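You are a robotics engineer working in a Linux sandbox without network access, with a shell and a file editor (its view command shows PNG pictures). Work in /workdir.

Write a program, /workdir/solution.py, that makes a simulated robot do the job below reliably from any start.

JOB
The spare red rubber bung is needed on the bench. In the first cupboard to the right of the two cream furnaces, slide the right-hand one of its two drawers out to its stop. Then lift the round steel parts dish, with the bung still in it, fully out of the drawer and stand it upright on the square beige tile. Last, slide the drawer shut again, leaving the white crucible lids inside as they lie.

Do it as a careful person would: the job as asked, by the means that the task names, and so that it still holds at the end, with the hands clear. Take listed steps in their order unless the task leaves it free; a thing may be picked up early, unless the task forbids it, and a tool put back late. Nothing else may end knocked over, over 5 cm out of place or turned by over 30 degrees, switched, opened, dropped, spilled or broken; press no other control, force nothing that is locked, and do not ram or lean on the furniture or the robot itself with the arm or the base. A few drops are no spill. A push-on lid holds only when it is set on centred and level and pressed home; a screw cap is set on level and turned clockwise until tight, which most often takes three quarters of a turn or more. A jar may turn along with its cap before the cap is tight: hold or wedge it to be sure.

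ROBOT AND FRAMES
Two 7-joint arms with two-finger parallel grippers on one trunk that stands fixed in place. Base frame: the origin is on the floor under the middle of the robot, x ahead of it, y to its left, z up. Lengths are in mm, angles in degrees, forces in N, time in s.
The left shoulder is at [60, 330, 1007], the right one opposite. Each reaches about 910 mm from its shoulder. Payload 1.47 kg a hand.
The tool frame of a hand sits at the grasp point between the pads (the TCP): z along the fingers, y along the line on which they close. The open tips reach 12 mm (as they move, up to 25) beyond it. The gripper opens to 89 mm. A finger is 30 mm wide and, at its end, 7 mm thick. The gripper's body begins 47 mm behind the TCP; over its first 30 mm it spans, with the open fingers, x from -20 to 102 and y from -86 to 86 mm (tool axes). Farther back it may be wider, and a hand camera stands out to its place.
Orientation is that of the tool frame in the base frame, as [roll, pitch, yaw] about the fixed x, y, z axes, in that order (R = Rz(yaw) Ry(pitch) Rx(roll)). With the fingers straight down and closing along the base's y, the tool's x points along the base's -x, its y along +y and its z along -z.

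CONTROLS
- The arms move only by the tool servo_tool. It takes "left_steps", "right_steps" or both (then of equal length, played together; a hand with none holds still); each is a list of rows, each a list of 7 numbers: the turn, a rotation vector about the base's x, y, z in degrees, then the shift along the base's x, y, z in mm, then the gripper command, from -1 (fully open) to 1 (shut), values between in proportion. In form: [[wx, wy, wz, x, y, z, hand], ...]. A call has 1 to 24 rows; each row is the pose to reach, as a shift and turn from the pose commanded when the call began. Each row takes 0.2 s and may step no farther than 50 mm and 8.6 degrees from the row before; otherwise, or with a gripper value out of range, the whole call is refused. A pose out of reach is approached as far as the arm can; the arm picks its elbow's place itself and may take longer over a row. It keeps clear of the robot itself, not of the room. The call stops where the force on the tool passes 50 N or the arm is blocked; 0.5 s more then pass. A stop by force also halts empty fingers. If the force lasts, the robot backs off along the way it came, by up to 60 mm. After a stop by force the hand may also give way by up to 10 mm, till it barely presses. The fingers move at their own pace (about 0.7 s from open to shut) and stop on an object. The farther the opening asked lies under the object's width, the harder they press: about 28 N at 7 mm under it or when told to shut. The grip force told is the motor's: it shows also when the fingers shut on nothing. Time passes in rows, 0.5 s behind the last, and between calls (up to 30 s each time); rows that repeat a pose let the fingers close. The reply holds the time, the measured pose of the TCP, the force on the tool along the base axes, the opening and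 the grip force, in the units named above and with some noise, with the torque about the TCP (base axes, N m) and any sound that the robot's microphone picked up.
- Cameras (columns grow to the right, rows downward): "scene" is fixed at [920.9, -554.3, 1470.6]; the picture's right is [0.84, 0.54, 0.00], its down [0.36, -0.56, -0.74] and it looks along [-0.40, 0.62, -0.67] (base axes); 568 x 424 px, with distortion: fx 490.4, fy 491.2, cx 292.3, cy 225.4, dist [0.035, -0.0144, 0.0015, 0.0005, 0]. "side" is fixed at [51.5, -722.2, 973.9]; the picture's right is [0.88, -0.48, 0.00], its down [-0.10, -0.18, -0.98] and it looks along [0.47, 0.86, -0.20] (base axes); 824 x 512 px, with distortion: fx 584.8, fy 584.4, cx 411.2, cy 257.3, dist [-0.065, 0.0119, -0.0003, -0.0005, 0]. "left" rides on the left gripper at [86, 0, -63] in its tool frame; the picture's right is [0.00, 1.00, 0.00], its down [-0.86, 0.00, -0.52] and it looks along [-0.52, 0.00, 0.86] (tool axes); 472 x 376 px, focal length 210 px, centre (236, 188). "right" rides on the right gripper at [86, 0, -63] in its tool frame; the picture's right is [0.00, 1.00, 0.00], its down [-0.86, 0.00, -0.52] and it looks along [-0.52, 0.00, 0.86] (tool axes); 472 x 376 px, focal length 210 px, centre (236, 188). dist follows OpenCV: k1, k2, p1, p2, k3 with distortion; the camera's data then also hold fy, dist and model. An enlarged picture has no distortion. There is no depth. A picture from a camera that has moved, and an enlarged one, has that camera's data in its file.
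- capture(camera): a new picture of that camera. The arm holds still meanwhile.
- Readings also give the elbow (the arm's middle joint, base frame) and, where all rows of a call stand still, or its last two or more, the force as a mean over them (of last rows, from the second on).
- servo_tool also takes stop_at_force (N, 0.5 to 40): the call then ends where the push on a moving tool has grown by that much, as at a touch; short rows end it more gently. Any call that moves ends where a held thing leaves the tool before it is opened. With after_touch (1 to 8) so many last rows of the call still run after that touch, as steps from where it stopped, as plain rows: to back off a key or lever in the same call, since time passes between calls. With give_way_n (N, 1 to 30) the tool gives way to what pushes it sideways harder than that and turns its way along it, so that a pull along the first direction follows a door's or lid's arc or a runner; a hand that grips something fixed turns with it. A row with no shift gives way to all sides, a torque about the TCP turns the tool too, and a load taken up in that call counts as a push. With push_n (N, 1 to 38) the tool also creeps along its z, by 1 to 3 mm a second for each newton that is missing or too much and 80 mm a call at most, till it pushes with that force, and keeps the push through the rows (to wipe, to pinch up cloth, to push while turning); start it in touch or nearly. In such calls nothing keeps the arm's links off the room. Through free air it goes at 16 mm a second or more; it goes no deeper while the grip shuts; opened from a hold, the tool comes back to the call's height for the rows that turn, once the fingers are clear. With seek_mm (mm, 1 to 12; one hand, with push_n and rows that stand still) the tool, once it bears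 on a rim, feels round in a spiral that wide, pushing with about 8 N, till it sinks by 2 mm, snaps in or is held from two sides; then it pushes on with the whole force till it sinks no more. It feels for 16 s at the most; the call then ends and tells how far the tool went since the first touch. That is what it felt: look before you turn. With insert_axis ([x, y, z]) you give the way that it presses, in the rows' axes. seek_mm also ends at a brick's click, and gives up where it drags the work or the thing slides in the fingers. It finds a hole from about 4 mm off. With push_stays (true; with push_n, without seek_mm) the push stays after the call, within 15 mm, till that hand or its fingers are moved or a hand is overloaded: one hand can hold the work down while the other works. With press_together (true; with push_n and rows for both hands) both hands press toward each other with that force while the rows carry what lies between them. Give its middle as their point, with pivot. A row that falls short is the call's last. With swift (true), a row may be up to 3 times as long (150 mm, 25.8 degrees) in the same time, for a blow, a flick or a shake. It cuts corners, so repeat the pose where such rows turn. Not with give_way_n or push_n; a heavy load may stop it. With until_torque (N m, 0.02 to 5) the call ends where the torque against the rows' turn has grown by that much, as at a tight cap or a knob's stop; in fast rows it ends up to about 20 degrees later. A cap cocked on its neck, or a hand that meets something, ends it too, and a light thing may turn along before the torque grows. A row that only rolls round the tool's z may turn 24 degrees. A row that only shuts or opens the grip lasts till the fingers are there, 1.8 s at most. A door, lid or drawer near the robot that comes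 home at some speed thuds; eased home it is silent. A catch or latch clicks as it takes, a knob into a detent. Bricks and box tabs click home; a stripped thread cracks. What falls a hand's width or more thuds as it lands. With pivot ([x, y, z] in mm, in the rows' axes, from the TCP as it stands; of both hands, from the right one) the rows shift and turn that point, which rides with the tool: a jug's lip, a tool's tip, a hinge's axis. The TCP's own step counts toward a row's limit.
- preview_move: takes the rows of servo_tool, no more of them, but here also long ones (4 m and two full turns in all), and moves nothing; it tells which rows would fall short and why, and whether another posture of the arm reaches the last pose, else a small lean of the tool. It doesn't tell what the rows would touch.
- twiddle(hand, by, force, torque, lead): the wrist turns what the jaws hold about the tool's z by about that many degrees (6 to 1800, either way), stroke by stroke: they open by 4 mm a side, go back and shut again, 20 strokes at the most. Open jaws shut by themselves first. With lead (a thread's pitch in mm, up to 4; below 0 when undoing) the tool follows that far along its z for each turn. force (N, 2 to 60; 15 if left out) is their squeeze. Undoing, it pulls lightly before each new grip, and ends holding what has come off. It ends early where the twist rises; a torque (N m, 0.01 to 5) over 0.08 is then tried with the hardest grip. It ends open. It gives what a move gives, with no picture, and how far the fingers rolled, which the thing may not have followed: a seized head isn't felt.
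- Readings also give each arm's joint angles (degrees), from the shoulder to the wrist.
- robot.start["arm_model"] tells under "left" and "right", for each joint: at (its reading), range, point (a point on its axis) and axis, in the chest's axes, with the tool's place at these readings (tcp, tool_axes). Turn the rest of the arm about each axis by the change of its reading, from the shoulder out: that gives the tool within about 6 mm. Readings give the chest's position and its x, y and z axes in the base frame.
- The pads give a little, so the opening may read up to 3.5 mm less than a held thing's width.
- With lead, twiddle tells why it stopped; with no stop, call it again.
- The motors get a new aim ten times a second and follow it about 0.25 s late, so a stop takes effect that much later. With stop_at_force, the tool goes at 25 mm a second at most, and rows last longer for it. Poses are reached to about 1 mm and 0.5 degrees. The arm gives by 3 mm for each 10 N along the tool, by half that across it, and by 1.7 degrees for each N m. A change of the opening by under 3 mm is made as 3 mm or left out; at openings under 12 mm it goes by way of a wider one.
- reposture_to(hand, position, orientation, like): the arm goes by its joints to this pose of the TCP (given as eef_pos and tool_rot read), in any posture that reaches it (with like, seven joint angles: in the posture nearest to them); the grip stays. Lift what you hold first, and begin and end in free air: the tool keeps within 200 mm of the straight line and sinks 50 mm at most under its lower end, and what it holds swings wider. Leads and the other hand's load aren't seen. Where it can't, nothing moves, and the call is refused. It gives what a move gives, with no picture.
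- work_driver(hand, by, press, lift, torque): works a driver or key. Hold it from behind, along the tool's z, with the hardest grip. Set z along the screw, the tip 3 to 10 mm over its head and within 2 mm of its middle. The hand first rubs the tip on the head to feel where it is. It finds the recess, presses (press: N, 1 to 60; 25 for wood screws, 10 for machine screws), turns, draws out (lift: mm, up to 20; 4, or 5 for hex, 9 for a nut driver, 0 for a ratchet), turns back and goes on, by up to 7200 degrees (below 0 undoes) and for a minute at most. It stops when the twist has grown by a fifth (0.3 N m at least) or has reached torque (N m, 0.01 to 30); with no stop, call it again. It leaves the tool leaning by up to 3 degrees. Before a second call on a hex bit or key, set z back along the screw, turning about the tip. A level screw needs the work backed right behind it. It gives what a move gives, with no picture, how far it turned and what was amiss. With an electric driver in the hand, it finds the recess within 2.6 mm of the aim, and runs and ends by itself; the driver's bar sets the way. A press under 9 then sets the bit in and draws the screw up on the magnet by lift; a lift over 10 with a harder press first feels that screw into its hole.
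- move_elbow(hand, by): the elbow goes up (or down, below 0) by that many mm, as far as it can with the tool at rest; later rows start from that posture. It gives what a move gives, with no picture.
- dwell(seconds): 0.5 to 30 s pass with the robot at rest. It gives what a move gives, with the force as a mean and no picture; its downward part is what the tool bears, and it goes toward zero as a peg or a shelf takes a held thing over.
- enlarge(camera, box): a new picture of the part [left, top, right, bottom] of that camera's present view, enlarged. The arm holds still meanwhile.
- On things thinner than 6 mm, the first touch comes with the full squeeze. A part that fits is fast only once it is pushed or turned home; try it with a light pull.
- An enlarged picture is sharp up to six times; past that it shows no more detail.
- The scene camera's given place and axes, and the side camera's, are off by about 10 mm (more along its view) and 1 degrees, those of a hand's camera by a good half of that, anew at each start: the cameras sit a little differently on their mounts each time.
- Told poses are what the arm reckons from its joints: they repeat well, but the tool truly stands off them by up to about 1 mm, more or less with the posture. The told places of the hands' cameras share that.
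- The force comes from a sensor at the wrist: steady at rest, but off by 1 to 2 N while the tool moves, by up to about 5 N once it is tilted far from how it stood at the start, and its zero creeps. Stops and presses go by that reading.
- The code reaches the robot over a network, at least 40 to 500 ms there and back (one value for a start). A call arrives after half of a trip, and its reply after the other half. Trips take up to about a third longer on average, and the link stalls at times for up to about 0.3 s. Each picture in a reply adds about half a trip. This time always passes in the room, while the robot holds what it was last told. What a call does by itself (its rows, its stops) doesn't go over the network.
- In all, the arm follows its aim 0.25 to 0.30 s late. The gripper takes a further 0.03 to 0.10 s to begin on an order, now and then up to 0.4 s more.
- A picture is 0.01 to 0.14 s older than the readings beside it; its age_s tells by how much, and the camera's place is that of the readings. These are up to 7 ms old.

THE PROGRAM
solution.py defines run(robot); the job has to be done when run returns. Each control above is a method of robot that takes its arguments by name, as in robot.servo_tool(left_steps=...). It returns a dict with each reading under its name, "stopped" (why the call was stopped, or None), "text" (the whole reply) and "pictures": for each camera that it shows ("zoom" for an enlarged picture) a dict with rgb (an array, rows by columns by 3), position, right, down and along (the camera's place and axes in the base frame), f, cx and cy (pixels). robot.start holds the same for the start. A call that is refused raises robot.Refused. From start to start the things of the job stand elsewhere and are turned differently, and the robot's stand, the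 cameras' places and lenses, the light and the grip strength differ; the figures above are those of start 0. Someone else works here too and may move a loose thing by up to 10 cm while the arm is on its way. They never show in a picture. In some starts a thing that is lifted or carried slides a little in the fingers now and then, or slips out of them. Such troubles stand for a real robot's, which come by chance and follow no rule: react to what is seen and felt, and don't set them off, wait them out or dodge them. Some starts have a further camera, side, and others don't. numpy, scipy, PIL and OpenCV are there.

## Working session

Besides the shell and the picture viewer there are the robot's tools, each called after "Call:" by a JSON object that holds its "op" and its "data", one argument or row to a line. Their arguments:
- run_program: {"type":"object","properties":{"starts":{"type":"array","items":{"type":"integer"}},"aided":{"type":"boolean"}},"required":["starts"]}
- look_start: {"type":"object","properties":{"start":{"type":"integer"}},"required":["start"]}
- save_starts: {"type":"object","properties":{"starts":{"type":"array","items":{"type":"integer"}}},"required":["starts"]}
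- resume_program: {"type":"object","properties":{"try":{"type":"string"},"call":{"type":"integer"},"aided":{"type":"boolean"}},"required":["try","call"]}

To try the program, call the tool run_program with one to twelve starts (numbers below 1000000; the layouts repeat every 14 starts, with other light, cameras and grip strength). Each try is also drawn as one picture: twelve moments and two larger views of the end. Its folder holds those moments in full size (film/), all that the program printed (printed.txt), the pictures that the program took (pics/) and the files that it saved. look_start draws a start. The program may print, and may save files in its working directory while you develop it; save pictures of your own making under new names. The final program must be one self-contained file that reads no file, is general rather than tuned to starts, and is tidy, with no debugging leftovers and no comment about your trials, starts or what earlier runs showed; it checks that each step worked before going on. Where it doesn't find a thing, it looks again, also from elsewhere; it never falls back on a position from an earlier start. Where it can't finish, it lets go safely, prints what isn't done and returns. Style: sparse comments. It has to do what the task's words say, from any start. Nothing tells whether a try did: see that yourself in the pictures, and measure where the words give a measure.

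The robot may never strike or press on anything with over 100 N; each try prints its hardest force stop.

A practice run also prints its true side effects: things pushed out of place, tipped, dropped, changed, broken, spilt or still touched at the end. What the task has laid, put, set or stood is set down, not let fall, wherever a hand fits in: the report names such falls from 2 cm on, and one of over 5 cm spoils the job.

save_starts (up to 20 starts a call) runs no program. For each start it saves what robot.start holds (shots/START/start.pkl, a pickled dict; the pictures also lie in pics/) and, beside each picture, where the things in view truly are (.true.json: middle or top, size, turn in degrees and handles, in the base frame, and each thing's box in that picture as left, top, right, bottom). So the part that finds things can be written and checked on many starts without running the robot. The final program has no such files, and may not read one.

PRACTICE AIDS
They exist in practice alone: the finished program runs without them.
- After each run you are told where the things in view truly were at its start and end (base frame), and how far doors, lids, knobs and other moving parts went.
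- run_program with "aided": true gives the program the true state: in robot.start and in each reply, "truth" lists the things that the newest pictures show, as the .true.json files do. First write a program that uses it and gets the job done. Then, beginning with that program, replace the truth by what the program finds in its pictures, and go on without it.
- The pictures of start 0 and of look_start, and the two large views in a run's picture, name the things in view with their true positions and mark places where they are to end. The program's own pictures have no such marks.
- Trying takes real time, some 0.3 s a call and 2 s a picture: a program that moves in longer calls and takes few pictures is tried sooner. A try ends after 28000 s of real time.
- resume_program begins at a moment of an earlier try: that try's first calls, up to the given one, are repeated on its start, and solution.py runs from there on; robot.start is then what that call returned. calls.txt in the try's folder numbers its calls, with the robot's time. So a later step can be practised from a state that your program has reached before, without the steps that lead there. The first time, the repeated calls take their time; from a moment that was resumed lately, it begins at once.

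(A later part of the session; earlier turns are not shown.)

View /workdir/view/m_scene.png

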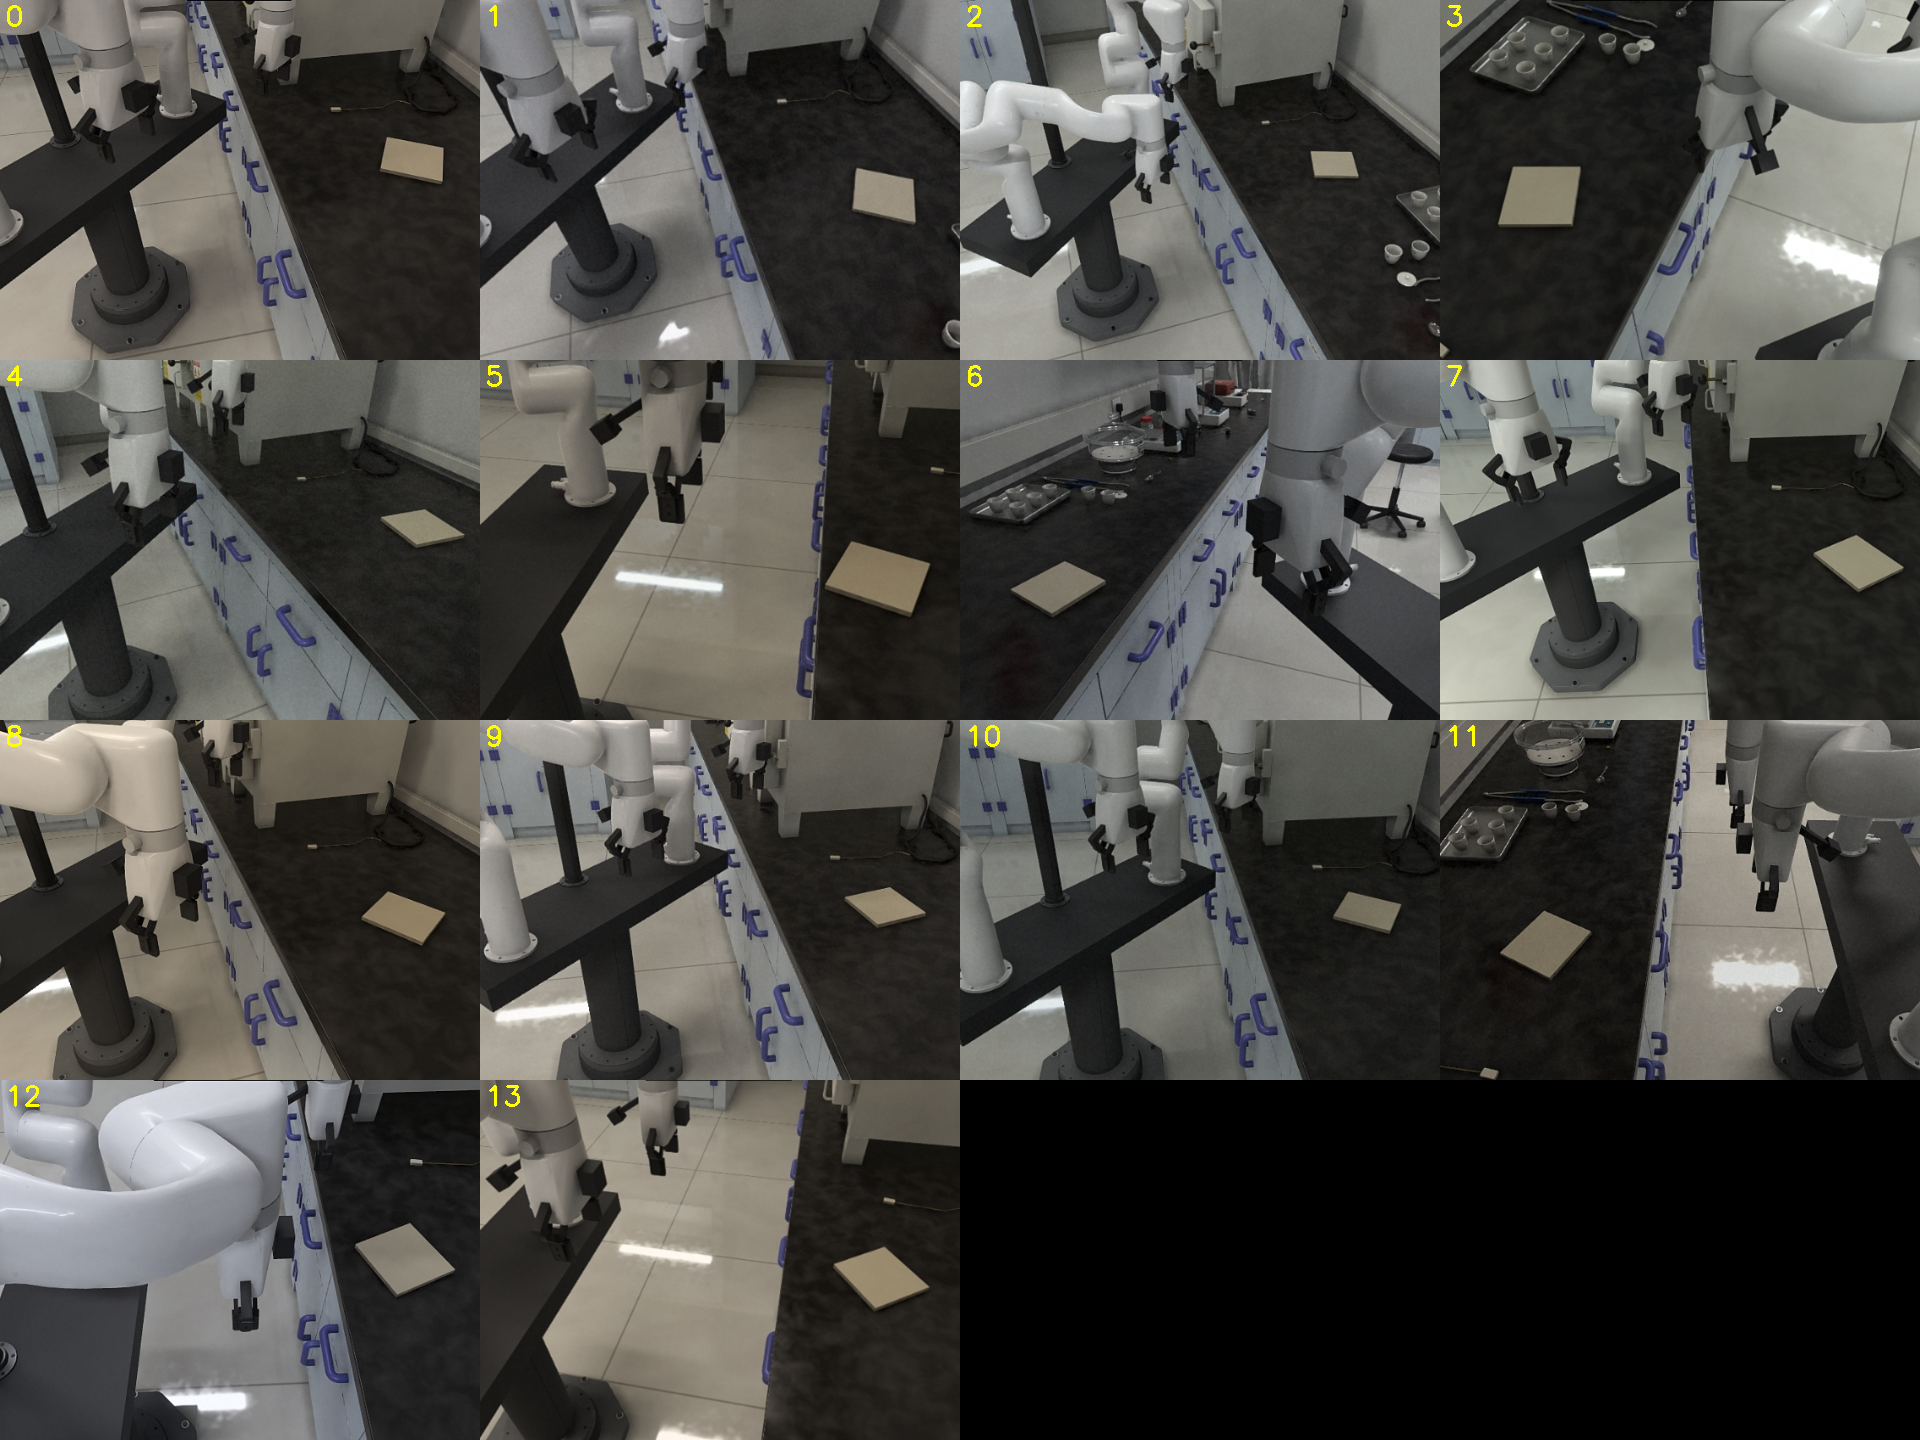

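View /workdir/view/m_right.png

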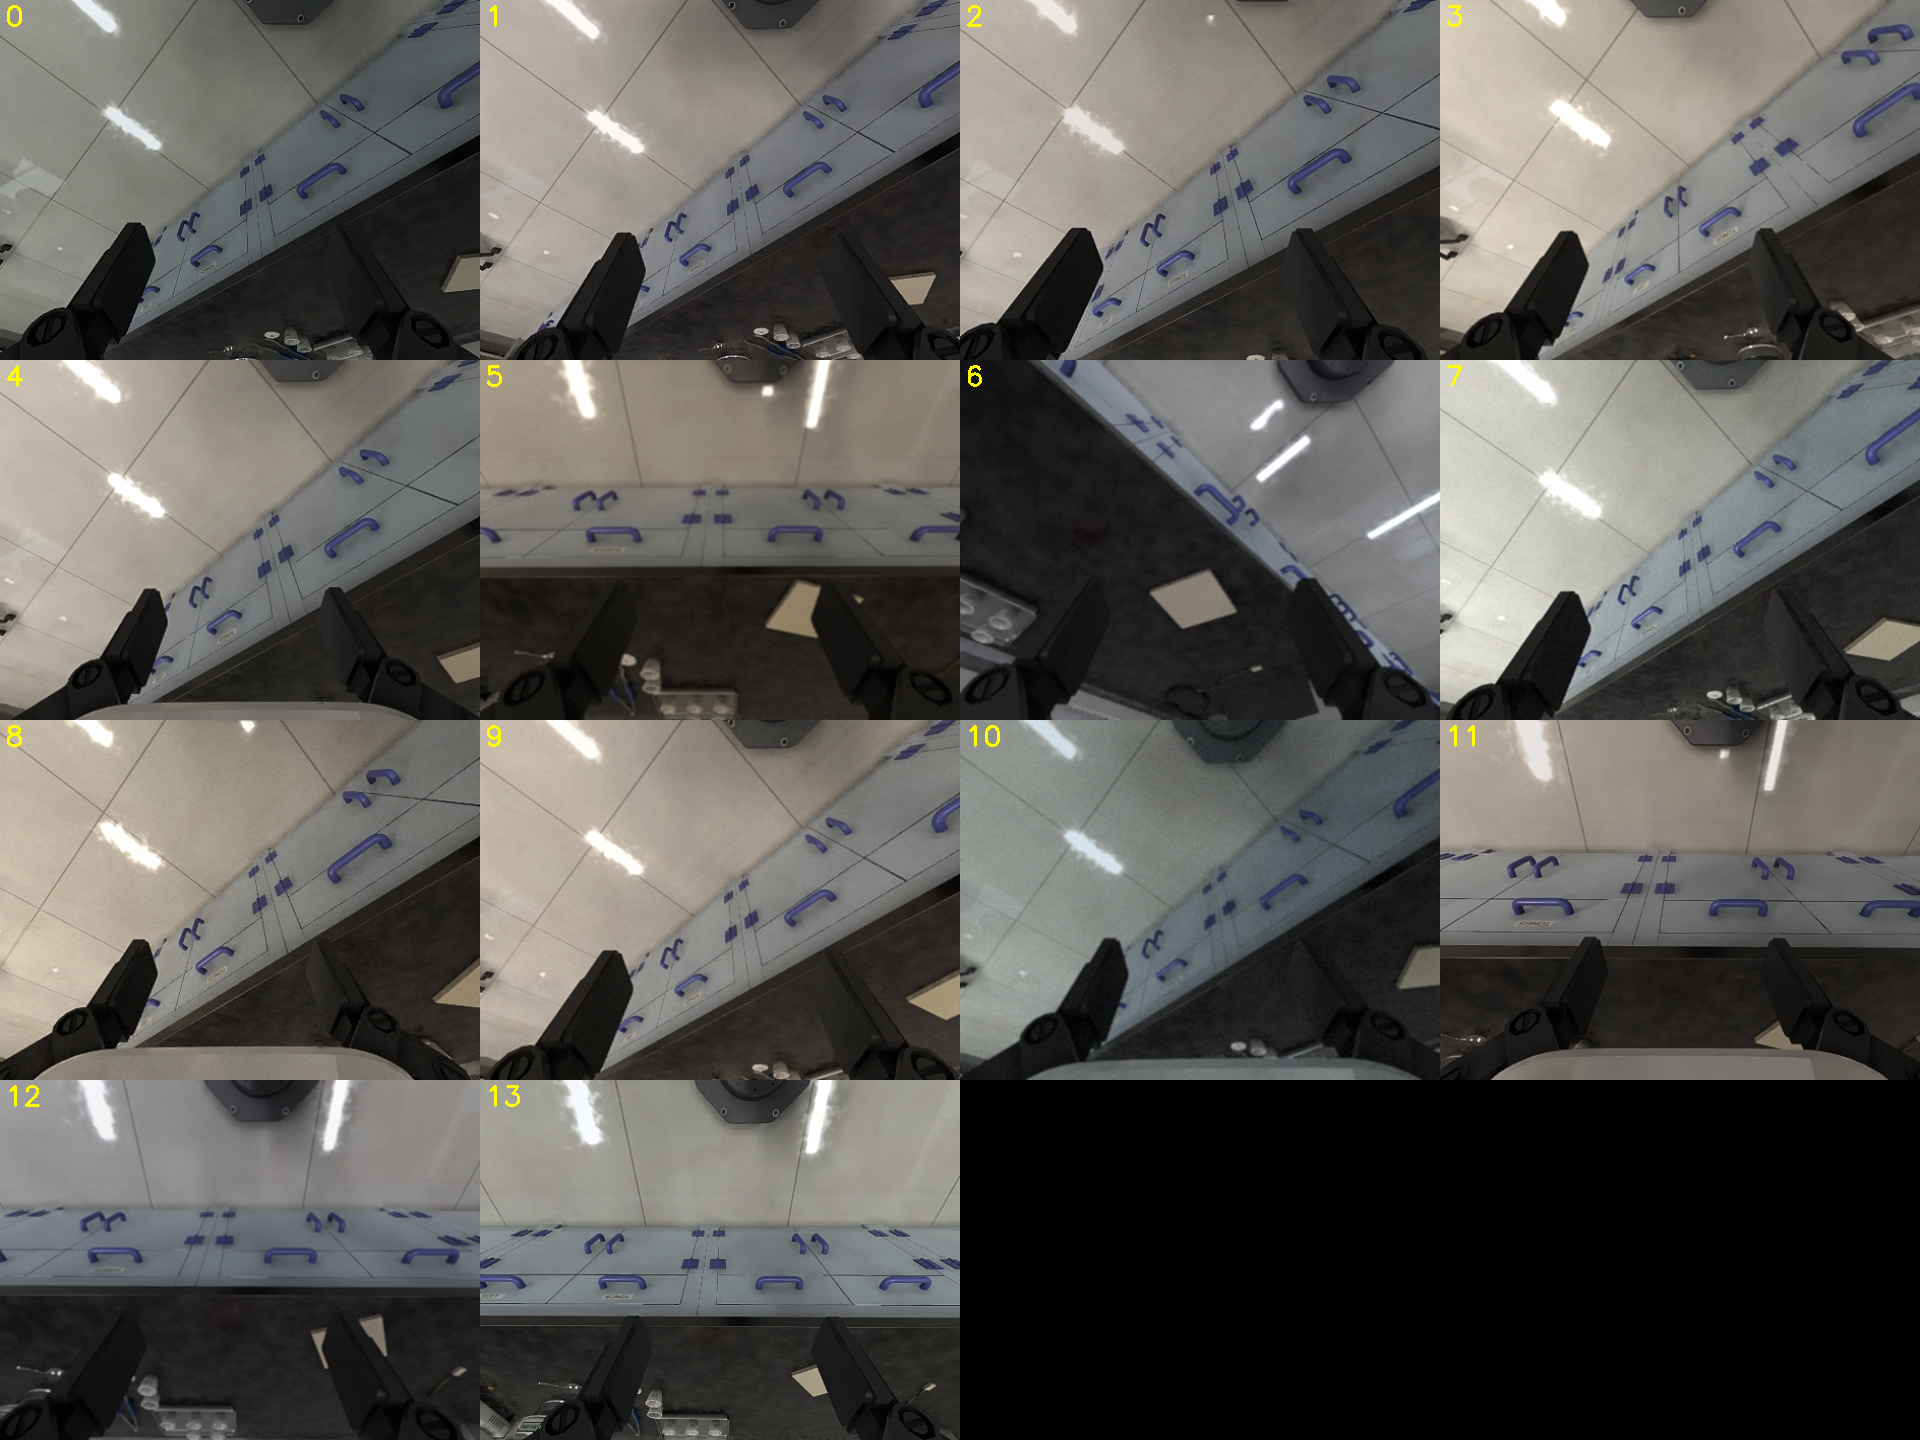

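View /workdir/view/m_left.png

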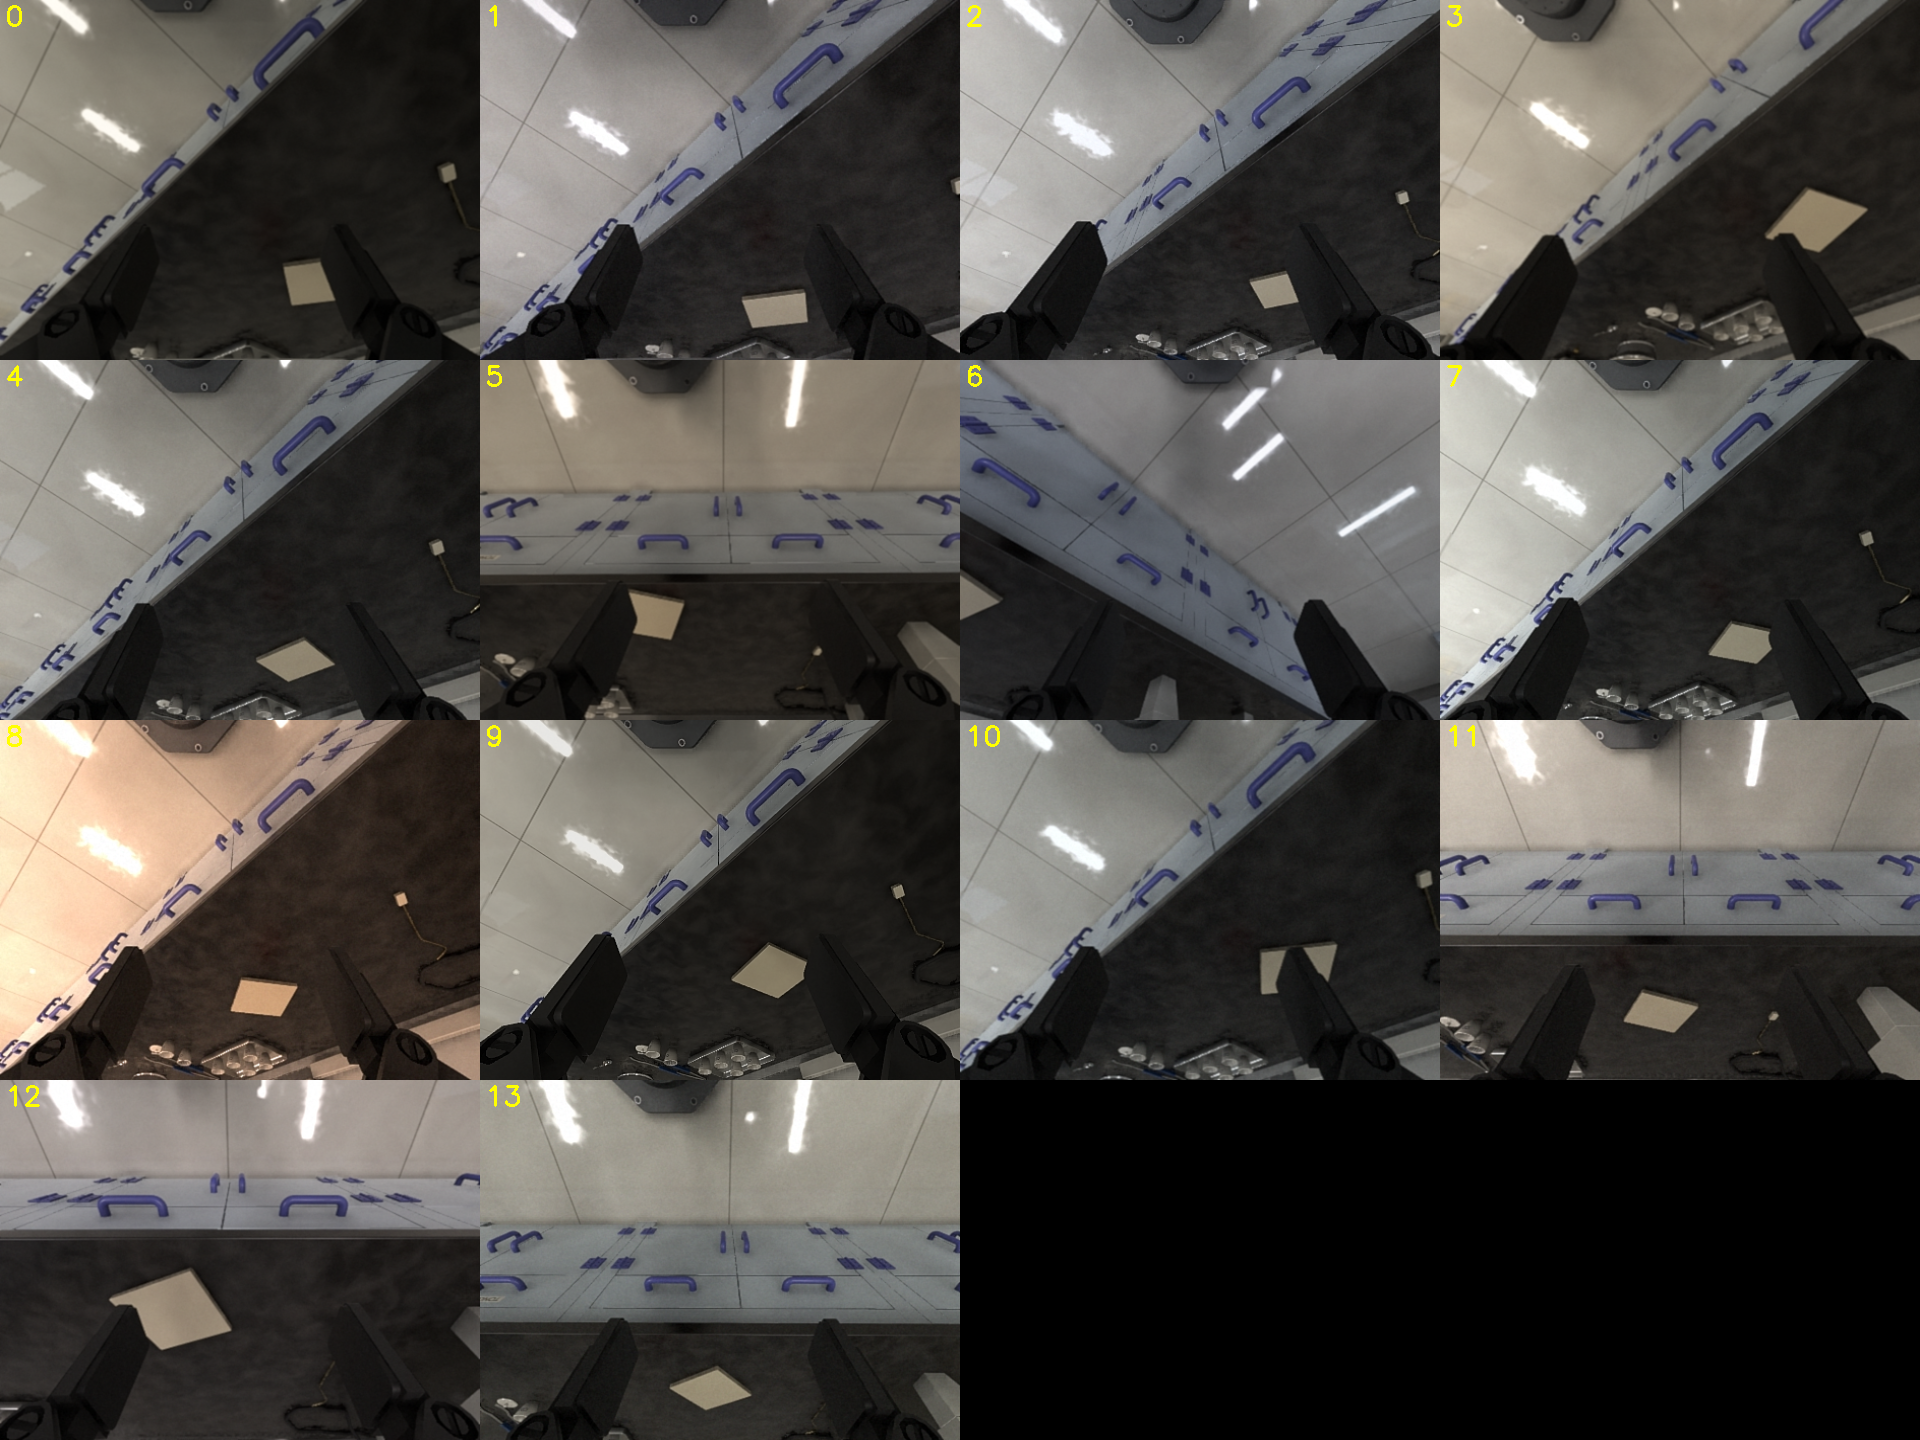

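View /workdir/view/m_side.png

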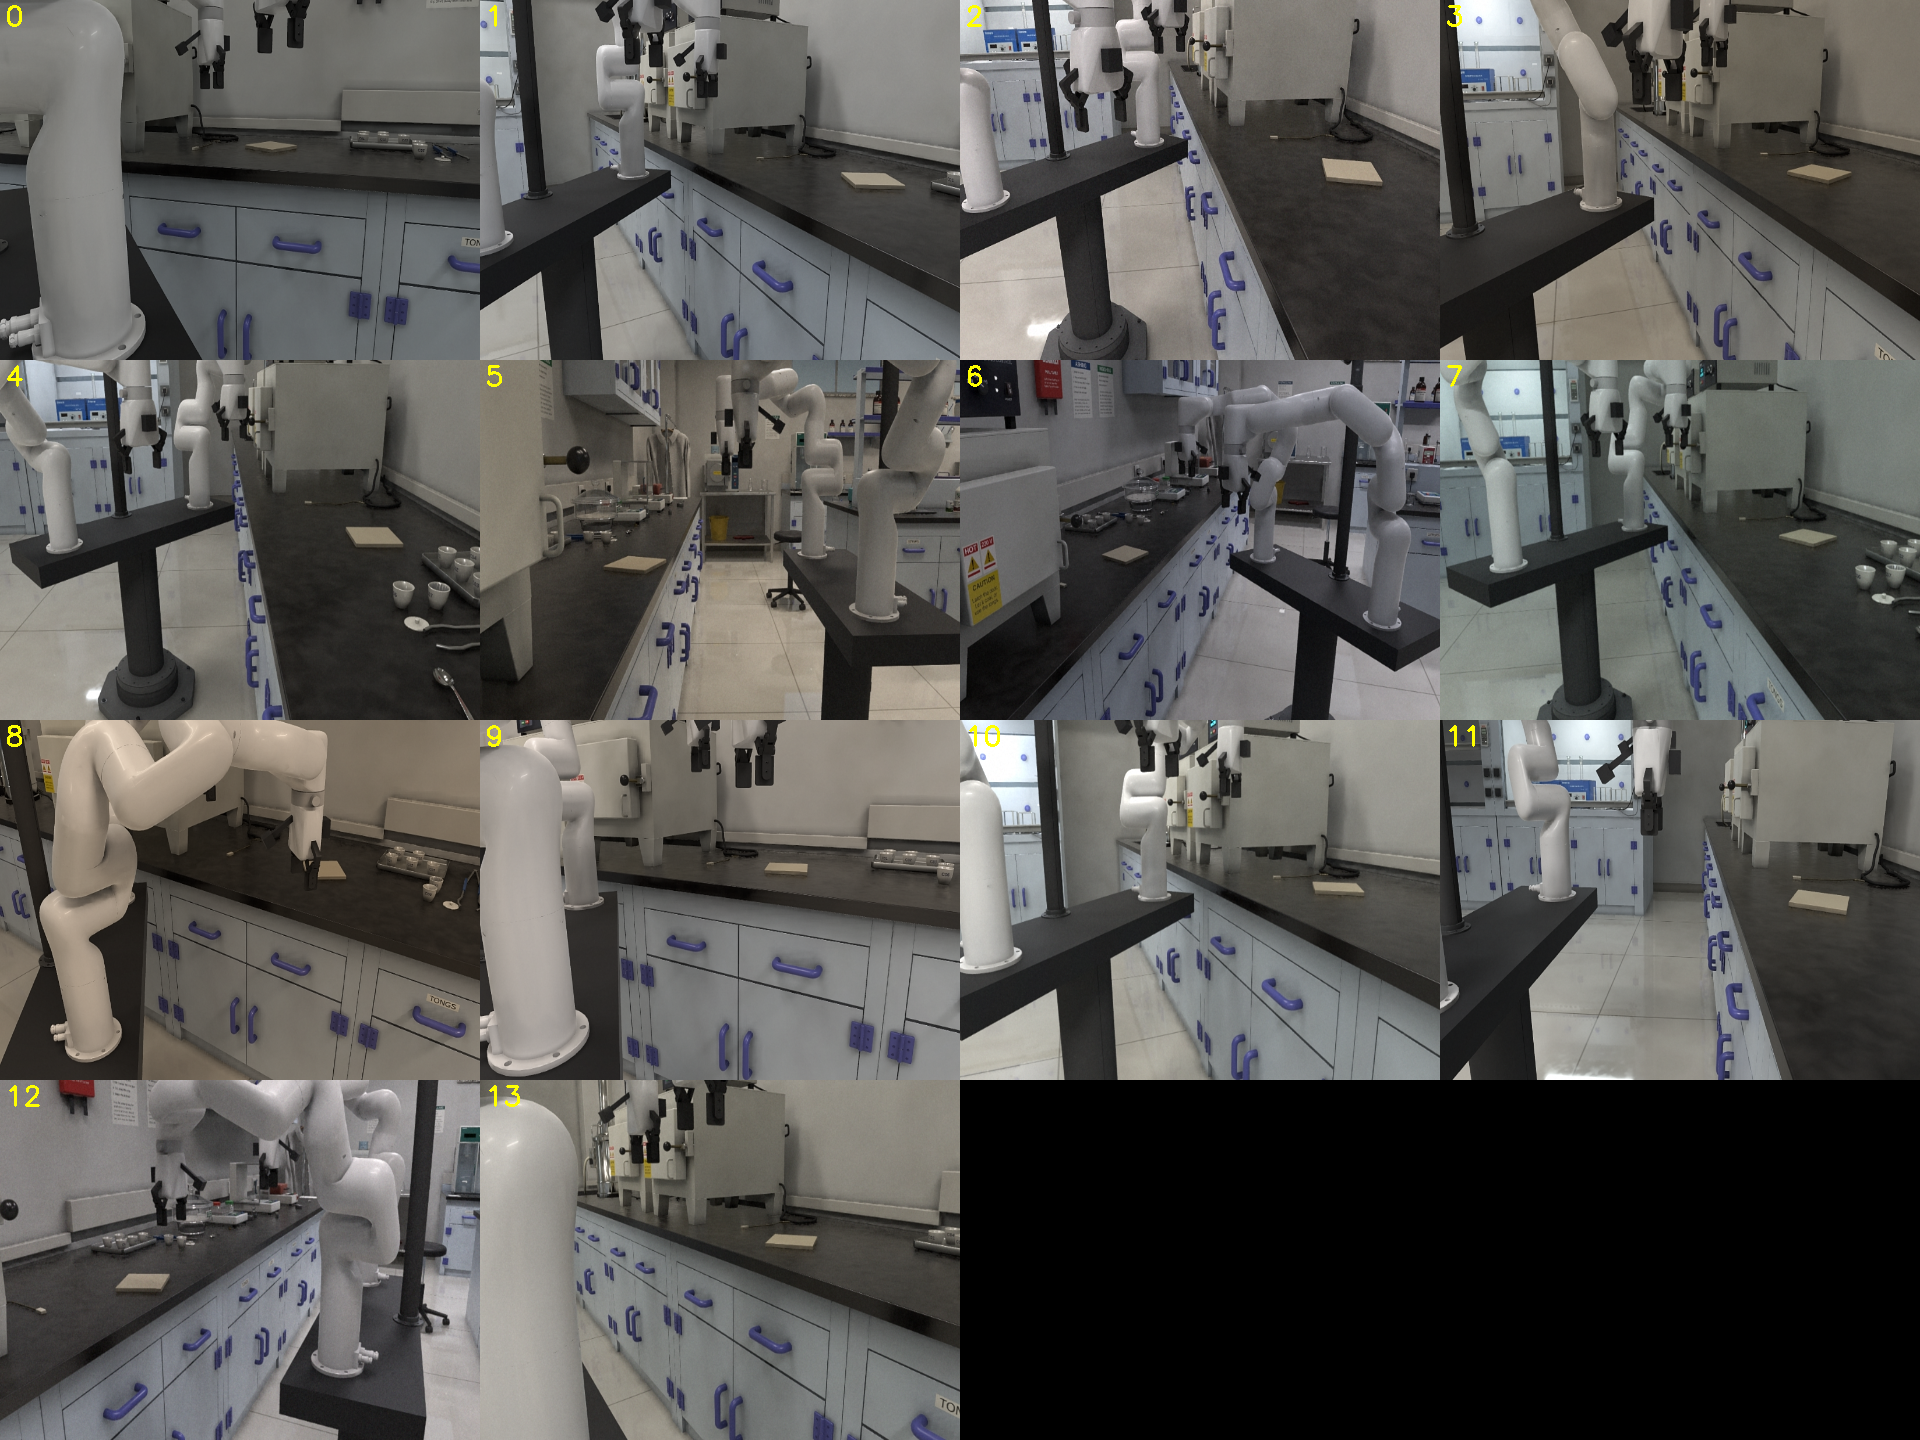

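```bash
cd /workdir; cat > /tmp/cams.py <<'E'
import pickle, numpy as np
from scipy.spatial.transform import Rotation as Ro
np.set_printoptions(precision=3,suppress=True,linewidth=150)
for i in range(20):
    s=pickle.load(open(f'shots/{i}/start.pkl','rb'))
    out=f'{i} '
    for h in ['left','right']:
        p=s['pictures'][h]; R=Ro.from_euler('xyz',s[h+'_tool_rot'],degrees=True).as_matrix()
        out+=f"{h} {np.round(R.T@(p['position']-np.array(s[h+'_eef_pos'])))} al {np.round(R.T@p['along'],2)} f {p['f']} {p['rgb'].shape[:2]} {'dist' in p} | "
    print(out, s['pictures']['scene']['f'], list(s['pictures']))
E
python3 /tmp/cams.py
```

```text
0 left [ 86.   1. -64.] al [-0.52 -0.    0.86] f 209.9 (376, 472) False | right [ 87.  -1. -63.] al [-0.52 -0.    0.86] f 209.9 (376, 472) False |  490.4 ['scene', 'right', 'left', 'side']
1 left [ 86.   1. -64.] al [-0.52 -0.    0.86] f 209.9 (376, 472) False | right [ 86.  -0. -63.] al [-0.52 -0.    0.86] f 209.9 (376, 472) False |  439.0 ['scene', 'right', 'left', 'side']
2 left [ 86.   1. -64.] al [-0.52 -0.    0.86] f 209.9 (376, 472) False | right [ 86.  -0. -63.] al [-0.52 -0.    0.86] f 209.9 (376, 472) False |  597.4 ['scene', 'right', 'left', 'side']
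3 left [ 86.   1. -64.] al [-0.52 -0.    0.86] f 209.9 (376, 472) False | right [ 87.  -0. -63.] al [-0.52 -0.    0.86] f 209.9 (376, 472) False |  543.8 ['scene', 'right', 'left', 'side']
4 left [ 87.   1. -64.] al [-0.52 -0.    0.86] f 209.9 (376, 472) False | right [ 84.  -1. -59.] al [-0.52  0.    0.86] f 209.9 (376, 472) False |  453.0 ['scene', 'right', 'left', 'side']
5 left [ 87.   1. -64.] al [-0.52  0.    0.86] f 209.9 (376, 472) False | right [ 86.  -1. -64.] al [-0.52  0.    0.86] f 209.9 (376, 472) False |  586.8 ['scene', 'right', 'left', 'side']
6 left [ 87.   1. -64.] al [-0.52  0.    0.86] f 209.9 (376, 472) False | right [ 86.  -1. -63.] al [-0.52  0.    0.86] f 209.9 (376, 472) False |  477.6 ['scene', 'right', 'left', 'side']
7 left [ 87.   1. -64.] al [-0.52  0.    0.86] f 209.9 (376, 472) False | right [ 87.  -0. -63.] al [-0.52 -0.    0.86] f 209.9 (376, 472) False |  462.5 ['scene', 'right', 'left', 'side']
8 left [ 87.   1. -64.] al [-0.52  0.    0.85] f 209.9 (376, 472) False | right [ 86.  -0. -62.] al [-0.52  0.    0.85] f 209.9 (376, 472) False |  462.7 ['scene', 'right', 'left', 'side']
9 left [ 88.   1. -64.] al [-0.52  0.    0.86] f 209.9 (376, 472) False | right [ 86.  -0. -63.] al [-0.52  0.    0.86] f 209.9 (376, 472) False |  597.4 ['scene', 'right', 'left', 'side']
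10 left [ 87.   1. -64.] al [-0.52  0.    0.86] f 209.9 (376, 472) False | right [ 86.  -0. -63.] al [-0.52  0.    0.86] f 209.9 (376, 472) False |  597.4 ['scene', 'right', 'left', 'side']
11 left [ 87.   0. -64.] al [-0.52 -0.    0.86] f 209.9 (376, 472) False | right [ 87.  -0. -63.] al [-0.52 -0.    0.86] f 209.9 (376, 472) False |  455.0 ['scene', 'right', 'left', 'side']
12 left [ 87.   1. -64.] al [-0.52 -0.    0.86] f 209.9 (376, 472) False | right [ 86.  -0. -63.] al [-0.52 -0.    0.86] f 209.9 (376, 472) False |  518.0 ['scene', 'right', 'left', 'side']
13 left [ 86.   1. -64.] al [-0.52  0.    0.86] f 209.9 (376, 472) False | right [ 87.  -0. -63.] al [-0.52 -0.    0.86] f 209.9 (376, 472) False |  504.9 ['scene', 'right', 'left', 'side']
14 left [ 87.   1. -64.] al [-0.52  0.    0.86] f 209.9 (376, 472) False | right [ 86.  -1. -63.] al [-0.52  0.    0.86] f 209.9 (376, 472) False |  504.0 ['scene', 'right', 'left', 'side']
15 left [ 86.   1. -64.] al [-0.52 -0.    0.86] f 209.9 (376, 472) False | right [ 87.  -1. -64.] al [-0.52  0.    0.86] f 209.9 (376, 472) False |  461.4 ['scene', 'right', 'left', 'side']
16 left [ 86.   1. -64.] al [-0.52  0.    0.86] f 209.9 (376, 472) False | right [ 86.  -1. -64.] al [-0.52  0.    0.86] f 209.9 (376, 472) False |  477.8 ['scene', 'right', 'left', 'side']
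17 left [ 87.   0. -64.] al [-0.52 -0.    0.86] f 209.9 (376, 472) False | right [ 86.  -0. -63.] al [-0.52  0.    0.86] f 209.9 (376, 472) False |  597.4 ['scene', 'right', 'left', 'side']
18 left [ 87.   1. -64.] al [-0.52  0.    0.86] f 209.9 (376, 472) False | right [ 86.  -0. -63.] al [-0.52  0.    0.86] f 209.9 (376, 472) False |  445.9 ['scene', 'right', 'left', 'side']
19 left [ 86.   1. -64.] al [-0.52  0.    0.86] f 209.9 (376, 472) False | right [ 86.  -0. -63.] al [-0.52  0.    0.86] f 209.9 (376, 472) False |  597.4 ['scene', 'right', 'left', 'side']
```

```bash
cd /workdir; cat > tools.py <<'E'
import pickle, json, glob, numpy as np, cv2
from scipy.spatial.transform import Rotation as Ro
np.set_printoptions(precision=2,suppress=True,linewidth=160)
def start(i): return pickle.load(open(f'/workdir/shots/{i}/start.pkl','rb'))
def truth(i):
    th={}
    for f in glob.glob(f'/workdir/shots/{i}/pics/*.true.json'):
        for t in json.load(open(f))['things']: th[t['name']]=t
    return th
def loadpic(path):
    p=json.load(open(path.replace('.png','.json')))
    for k in('position','right','down','along'): p[k]=np.array(p[k],float)
    p['rgb']=cv2.imread(path)[:,:,::-1].copy()
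    return p
def proj(p,X):
    X=np.asarray(X,float); d=X-p['position']
    z=d@p['along']; x=d@p['right']/z; y=d@p['down']/z
    if 'dist' in p:
        k1,k2,p1,p2,k3=p['dist']; r2=x*x+y*y; g=1+k1*r2+k2*r2**2+k3*r2**3
        x,y=x*g+2*p1*x*y+p2*(r2+2*x*x), y*g+p1*(r2+2*y*y)+2*p2*x*y
    return np.stack([p['cx']+p['f']*x,p['cy']+p.get('fy',p['f'])*y],-1)
def ray(p,uv):
    uv=np.asarray(uv,float).reshape(-1,1,2)
    K=np.array([[p['f'],0,p['cx']],[0,p.get('fy',p['f']),p['cy']],[0,0,1]])
    n=cv2.undistortPoints(uv,K,np.array(p.get('dist',np.zeros(5)),float)).reshape(-1,2)
    return n[:,:1]*p['right']+n[:,1:]*p['down']+p['along']
def onz(p,uv,z):
    r=ray(p,uv); return p['position']+r*((z-p['position'][2])/r[:,2])[:,None]
def ortho(p,O,a,b,w,h,s=1.0):
    u,v=np.meshgrid(np.arange(w)*s,np.arange(h)*s)
    X=np.asarray(O,float)+u[...,None]*np.asarray(a,float)+v[...,None]*np.asarray(b,float)
    uv=proj(p,X).astype(np.float32)
    uv[((X-p['position'])@p['along'])<1]=-10
    return cv2.remap(p['rgb'],uv[...,0],uv[...,1],cv2.INTER_LINEAR)
def save(name,im): cv2.imwrite('/workdir/view/'+name+'.png',np.ascontiguousarray(im[:,:,::-1]))
E
cat > /tmp/a.py <<'E'
import sys; sys.path.insert(0,'/workdir')
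from tools import *
rows=[]
for i,c in [(2,'scene'),(9,'scene'),(10,'scene'),(7,'scene')]:
    p=start(i)['pictures'][c]
    im=ortho(p,[-200,-600,740],[0,1,0],[1,0,0],600,250,2)
    im=(255*(im/255.)**0.55).astype(np.uint8)
    for x in range(-200,300,100): cv2.line(im,(0,(x+200)//2),(600,(x+200)//2),(255,255,0) if x==0 else (0,160,0),1)
    for y in range(-600,600,100): cv2.line(im,((y+600)//2,0),((y+600)//2,250),(255,255,0) if y==0 else (0,160,0),1)
    rows.append(im)
save('a',np.vstack([np.hstack(rows[:2]),np.hstack(rows[2:])]))
E
python3 /tmp/a.py
```

```text
(no output)
```

View /workdir/view/a.png

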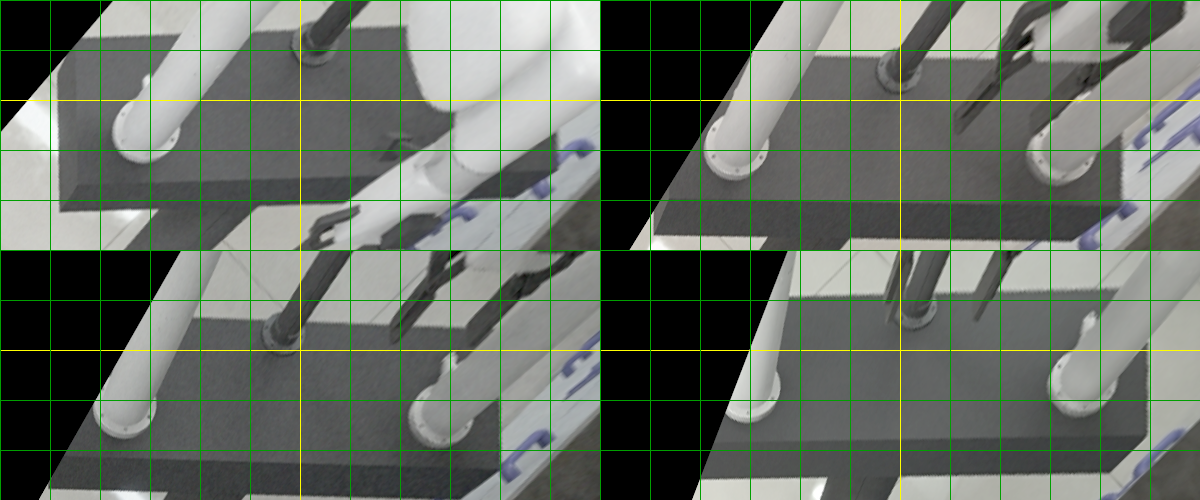

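```bash
cd /workdir; cat > xcore.py <<'E'
import numpy as np, cv2, pickle
from scipy.spatial.transform import Rotation as Ro
np.set_printoptions(precision=1,suppress=True,linewidth=160)
UP=np.array([0,0,1.])
class Bot:
    def __init__(s,robot):
        s.r=robot; s.last=robot.start; s.grip={'left':-1,'right':-1}; s.k=0
    def pose(s,h): return np.array(s.last[h+'_eef_pos'],float), Ro.from_euler('xyz',s.last[h+'_tool_rot'],degrees=True).as_matrix()
    def rows(s,h,p,R,step=40,g=None,ang=8):
        p0,R0=s.pose(h)
        if R is None: R=R0
        w=Ro.from_matrix(R@R0.T).as_rotvec(degrees=True); d=np.asarray(p,float)-p0
        n=int(max(1,np.ceil(np.linalg.norm(d)/step),np.ceil(np.linalg.norm(w)/ang)))
        return [[*(w*k/n),*(d*k/n),s.grip[h] if g is None else g] for k in range(1,n+1)]
    def go(s,h,p,R=None,step=40,**kw):
        for _ in range(5):
            rows=s.rows(h,p,R,step)
            s.last=s.r.servo_tool(**{h+'_steps':rows[:24]},**kw)
            if len(rows)<=24 or s.last['stopped']: break
        s.say(h,'go')
    def hand(s,h,g):
        s.grip[h]=g; s.last=s.r.servo_tool(**{h+'_steps':[[0,0,0,0,0,0,g]]}); s.say(h,'hand')
    def say(s,h,t):
        l=s.last; print(t,h,l['t'],l[h+'_eef_pos'],l[h+'_tool_rot'],'F',l[h+'_wrist_force'],'w',l[h+'_width'],l[h+'_grasp_force'],'q',l[h+'_joint angles'],l['stopped'],list(l.get('pictures',{})))
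    def cap(s,c):
        r=s.r.capture(camera=c); return r['pictures'][c]
def frame(z,x):
    z=np.asarray(z,float)/np.linalg.norm(z); x=np.asarray(x,float); x=x-z*(x@z); x/=np.linalg.norm(x)
    return np.column_stack([x,np.cross(z,x),z])
def thing(rep,name):
    for t in rep['truth'] if isinstance(rep['truth'],list) else rep['truth']['things']:
        if name in t['name']: return t
E
cat xcore.py > solution.py; cat >> solution.py <<'E'
def run(robot):
    b=Bot(robot)
    print(robot.start['truth'])
    d=thing(robot.start,'right drawer'); H=np.array(d['handles'][0]); n=-np.array(d['axis']); n/=np.linalg.norm(n); t=np.cross(UP,n)
    a=np.radians(45); z=n*np.cos(a)-UP*np.sin(a)
    h='right'
    b.go('left',[400,330,1050])
    R=frame(z,t)
    print(robot.preview_move(right_steps=b.rows(h,H-150*z,R)[-1:])['text'])
    b.go(h,H-220*z-t*80,R)
    print(b.last['text'])
    b.cap(h)
    b.go(h,H-100*z,R)
    b.cap(h); b.cap('scene'); b.cap('side')
    b.hand(h,0.0)
    b.go(h,H-40*z,R)
    b.cap(h)
    b.go(h,H,R,stop_at_force=6)
    print(b.last['text'])
    b.cap(h)
    b.hand(h,1)
    b.cap(h); b.cap('scene');b.cap('side')
    for k in range(4):
        b.go(h,b.pose(h)[0]-n*50,step=10,give_way_n=10)
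        print(b.last['text'].split('\n')[-3:], b.last.get('truth'))
    b.cap('scene');b.cap('side')
    b.go('left',H+np.array([-60,30,350]),frame(-UP+0.0*n,-n))
    b.cap('left')
    print(b.r.enlarge(camera='left',box=[100,50,370,300])['text'])
E
```

```text
(no output)
```

Call:
{"op": "run_program", "data": {
  "starts": [13],
  "aided": true
}}

```text
start 13: the program ran to its end; ended at 32 s after 26 calls; force stops 0; side effects: east4 drawer r is still touched; weighing dish was dragged, not carried; picture: runs/002_start13/film.png
truly, at the start (base frame, mm): right furnace right drawer middle [875.0, 64.0, 576.0], slid to 0.0 (shut 0.0, open 360.0); cooling tile middle [909.0, 185.0, 794.0], turned 36.0 degrees
truly, at the end (base frame, mm): right furnace right drawer middle [676.0, 64.0, 576.0], slid to 199.4 (shut 0.0, open 360.0); steel weighing dish middle [652.0, -25.0, 554.0], turned 0.0 degrees; cooling tile middle [909.0, 185.0, 794.0], turned 36.0 degrees; crucible lid middle [631.0, 104.0, 543.0], turned -97.0 degrees; rubber bung middle [651.0, -25.0, 554.0], turned 0.0 degrees; crucible lid middle [631.0, 191.0, 543.0], turned -77.0 degrees; crucible lid middle [729.0, 104.0, 543.0], turned -103.0 degrees; crucible lid middle [731.0, 189.0, 543.0], turned -97.0 degrees; crucible lid middle [829.0, 25.0, 543.0], turned -92.0 degrees; crucible lid middle [830.0, 105.0, 543.0], turned -77.0 degrees; crucible lid middle [833.0, 191.0, 543.0], turned -98.0 degrees; right furnace cupboard right door middle [726.0, 71.0, 298.0], turned to 0.0 degrees (shut 0.0, open 105.0); crucible lid middle [926.0, 105.0, 543.0], turned 0.0 degrees
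truly, parts that move: right furnace right drawer slides from 0 (shut) to 360 (open) mm: 0 at the start, 0 to 199.4 on the way, 199.4 at the end; right furnace cupboard right door turns from 0 (shut) to 105 (open) degrees: 0 at the start, 0 to 0 on the way, 0 at the end; right furnace left drawer slides from 0 (shut) to 360 (open) mm: 0 at the start, 0 to 0 on the way, 0 at the end
rnace right drawer', 'centre': [776.0, 64.0, 576.0], 'handles': [[583.0, 64.0, 598.0]], 'moves': 'slides', 'axis': [-1.0, 0.0, 0.0], 'now': 98.8, 'shut_open': [0.0, 360.0]}, {'name': 'cooling tile', 'centre': [909.0, 185.0, 794.0], 'size': [150.0, 150.0, 12.0], 'yaw': 36.0, 'tilt': 0, 'foot_top_z': [788.0, 800.0]}, {'name': 'right furnace cupboard right door', 'centre': [726.0, 71.0, 298.0], 'handles': [[682.0, 217.0, 296.0]], 'moves': 'turns', 'axis': [0.0, 0.0, 1.0], 'pivot': [712.0, -133.0, 0.0], 'now': 0.0, 'shut_open': [0.0, 105.0]}]
go right 24.8 [533.8, 63.4, 598.0] [134.8, 0.1, 90.2] F [2.9, 2.5, -0.5] w 21.6 27.7 q [48.0, 61.8, -2.9, 94.2, -107.2, 30.4, 57.9] None []
["right joints allow a turn about the tool's z of: [160.0, -230.0]", 'chest position: [-0.1, 0.2, 1007.1]', 'chest axes: [[1.0, 0.0, 0.0], [0.0, 1.0, 0.0], [0.0, 0.0, 1.0]]'] [{'name': 'right furnace right drawer', 'centre': [727.0, 64.0, 576.0], 'handles': [[534.0, 64.0, 598.0]], 'moves': 'slides', 'axis': [-1.0, 0.0, 0.0], 'now': 148.0, 'shut_open': [0.0, 360.0]}, {'name': 'cooling tile', 'centre': [909.0, 185.0, 794.0], 'size': [150.0, 150.0, 12.0], 'yaw': 36.0, 'tilt': 0, 'foot_top_z': [788.0, 800.0]}, {'name': 'right furnace cupboard right door', 'centre': [726.0, 71.0, 298.0], 'handles': [[682.0, 217.0, 296.0]], 'moves': 'turns', 'axis': [0.0, 0.0, 1.0], 'pivot': [712.0, -133.0, 0.0], 'now': 0.0, 'shut_open': [0.0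, 105.0]}]
go right 26.7 [483.2, 63.6, 598.2] [134.8, 0.1, 90.2] F [2.5, 2.4, -0.6] w 21.6 28.0 q [51.7, 58.3, -1.4, 101.9, -108.4, 34.3, 63.5] None []
["right joints allow a turn about the tool's z of: [160.0, -240.0]", 'chest position: [-0.1, 0.2, 1007.1]', 'chest axes: [[1.0, 0.0, -0.0001], [0.0, 1.0, 0.0], [0.0001, 0.0, 1.0]]'] [{'name': 'right furnace right drawer', 'centre': [676.0, 64.0, 576.0], 'handles': [[483.0, 64.0, 598.0]], 'moves': 'slides', 'axis': [-1.0, 0.0, 0.0], 'now': 198.6, 'shut_open': [0.0, 360.0]}, {'name': 'cooling tile', 'centre': [909.0, 185.0, 794.0], 'size': [150.0, 150.0, 12.0], 'yaw': 36.0, 'tilt': 0, 'foot_top_z': [788.0, 800.0]}, {'name': 'right furnace cupboard right door', 'centre': [726.0, 71.0, 298.0], 'handles': [[682.0, 217.0, 296.0]], 'moves': 'turns', 'axis': [0.0, 0.0, 1.0], 'pivot': [712.0, -133.0, 0.0], 'now': 0.0, 'shut_open': [0.0, 105.0]}]
go left 30.7 [621.3, 94.3, 947.3] [180.0, 0.1, -180.0] F [-0.3, 0.2, -0.4] w 88.8 0.0 q [36.6, 29.2, -18.4, 82.2, 9.4, 70.0, -162.7] None []
1.50 times; it has an f, cx and cy of its own
```

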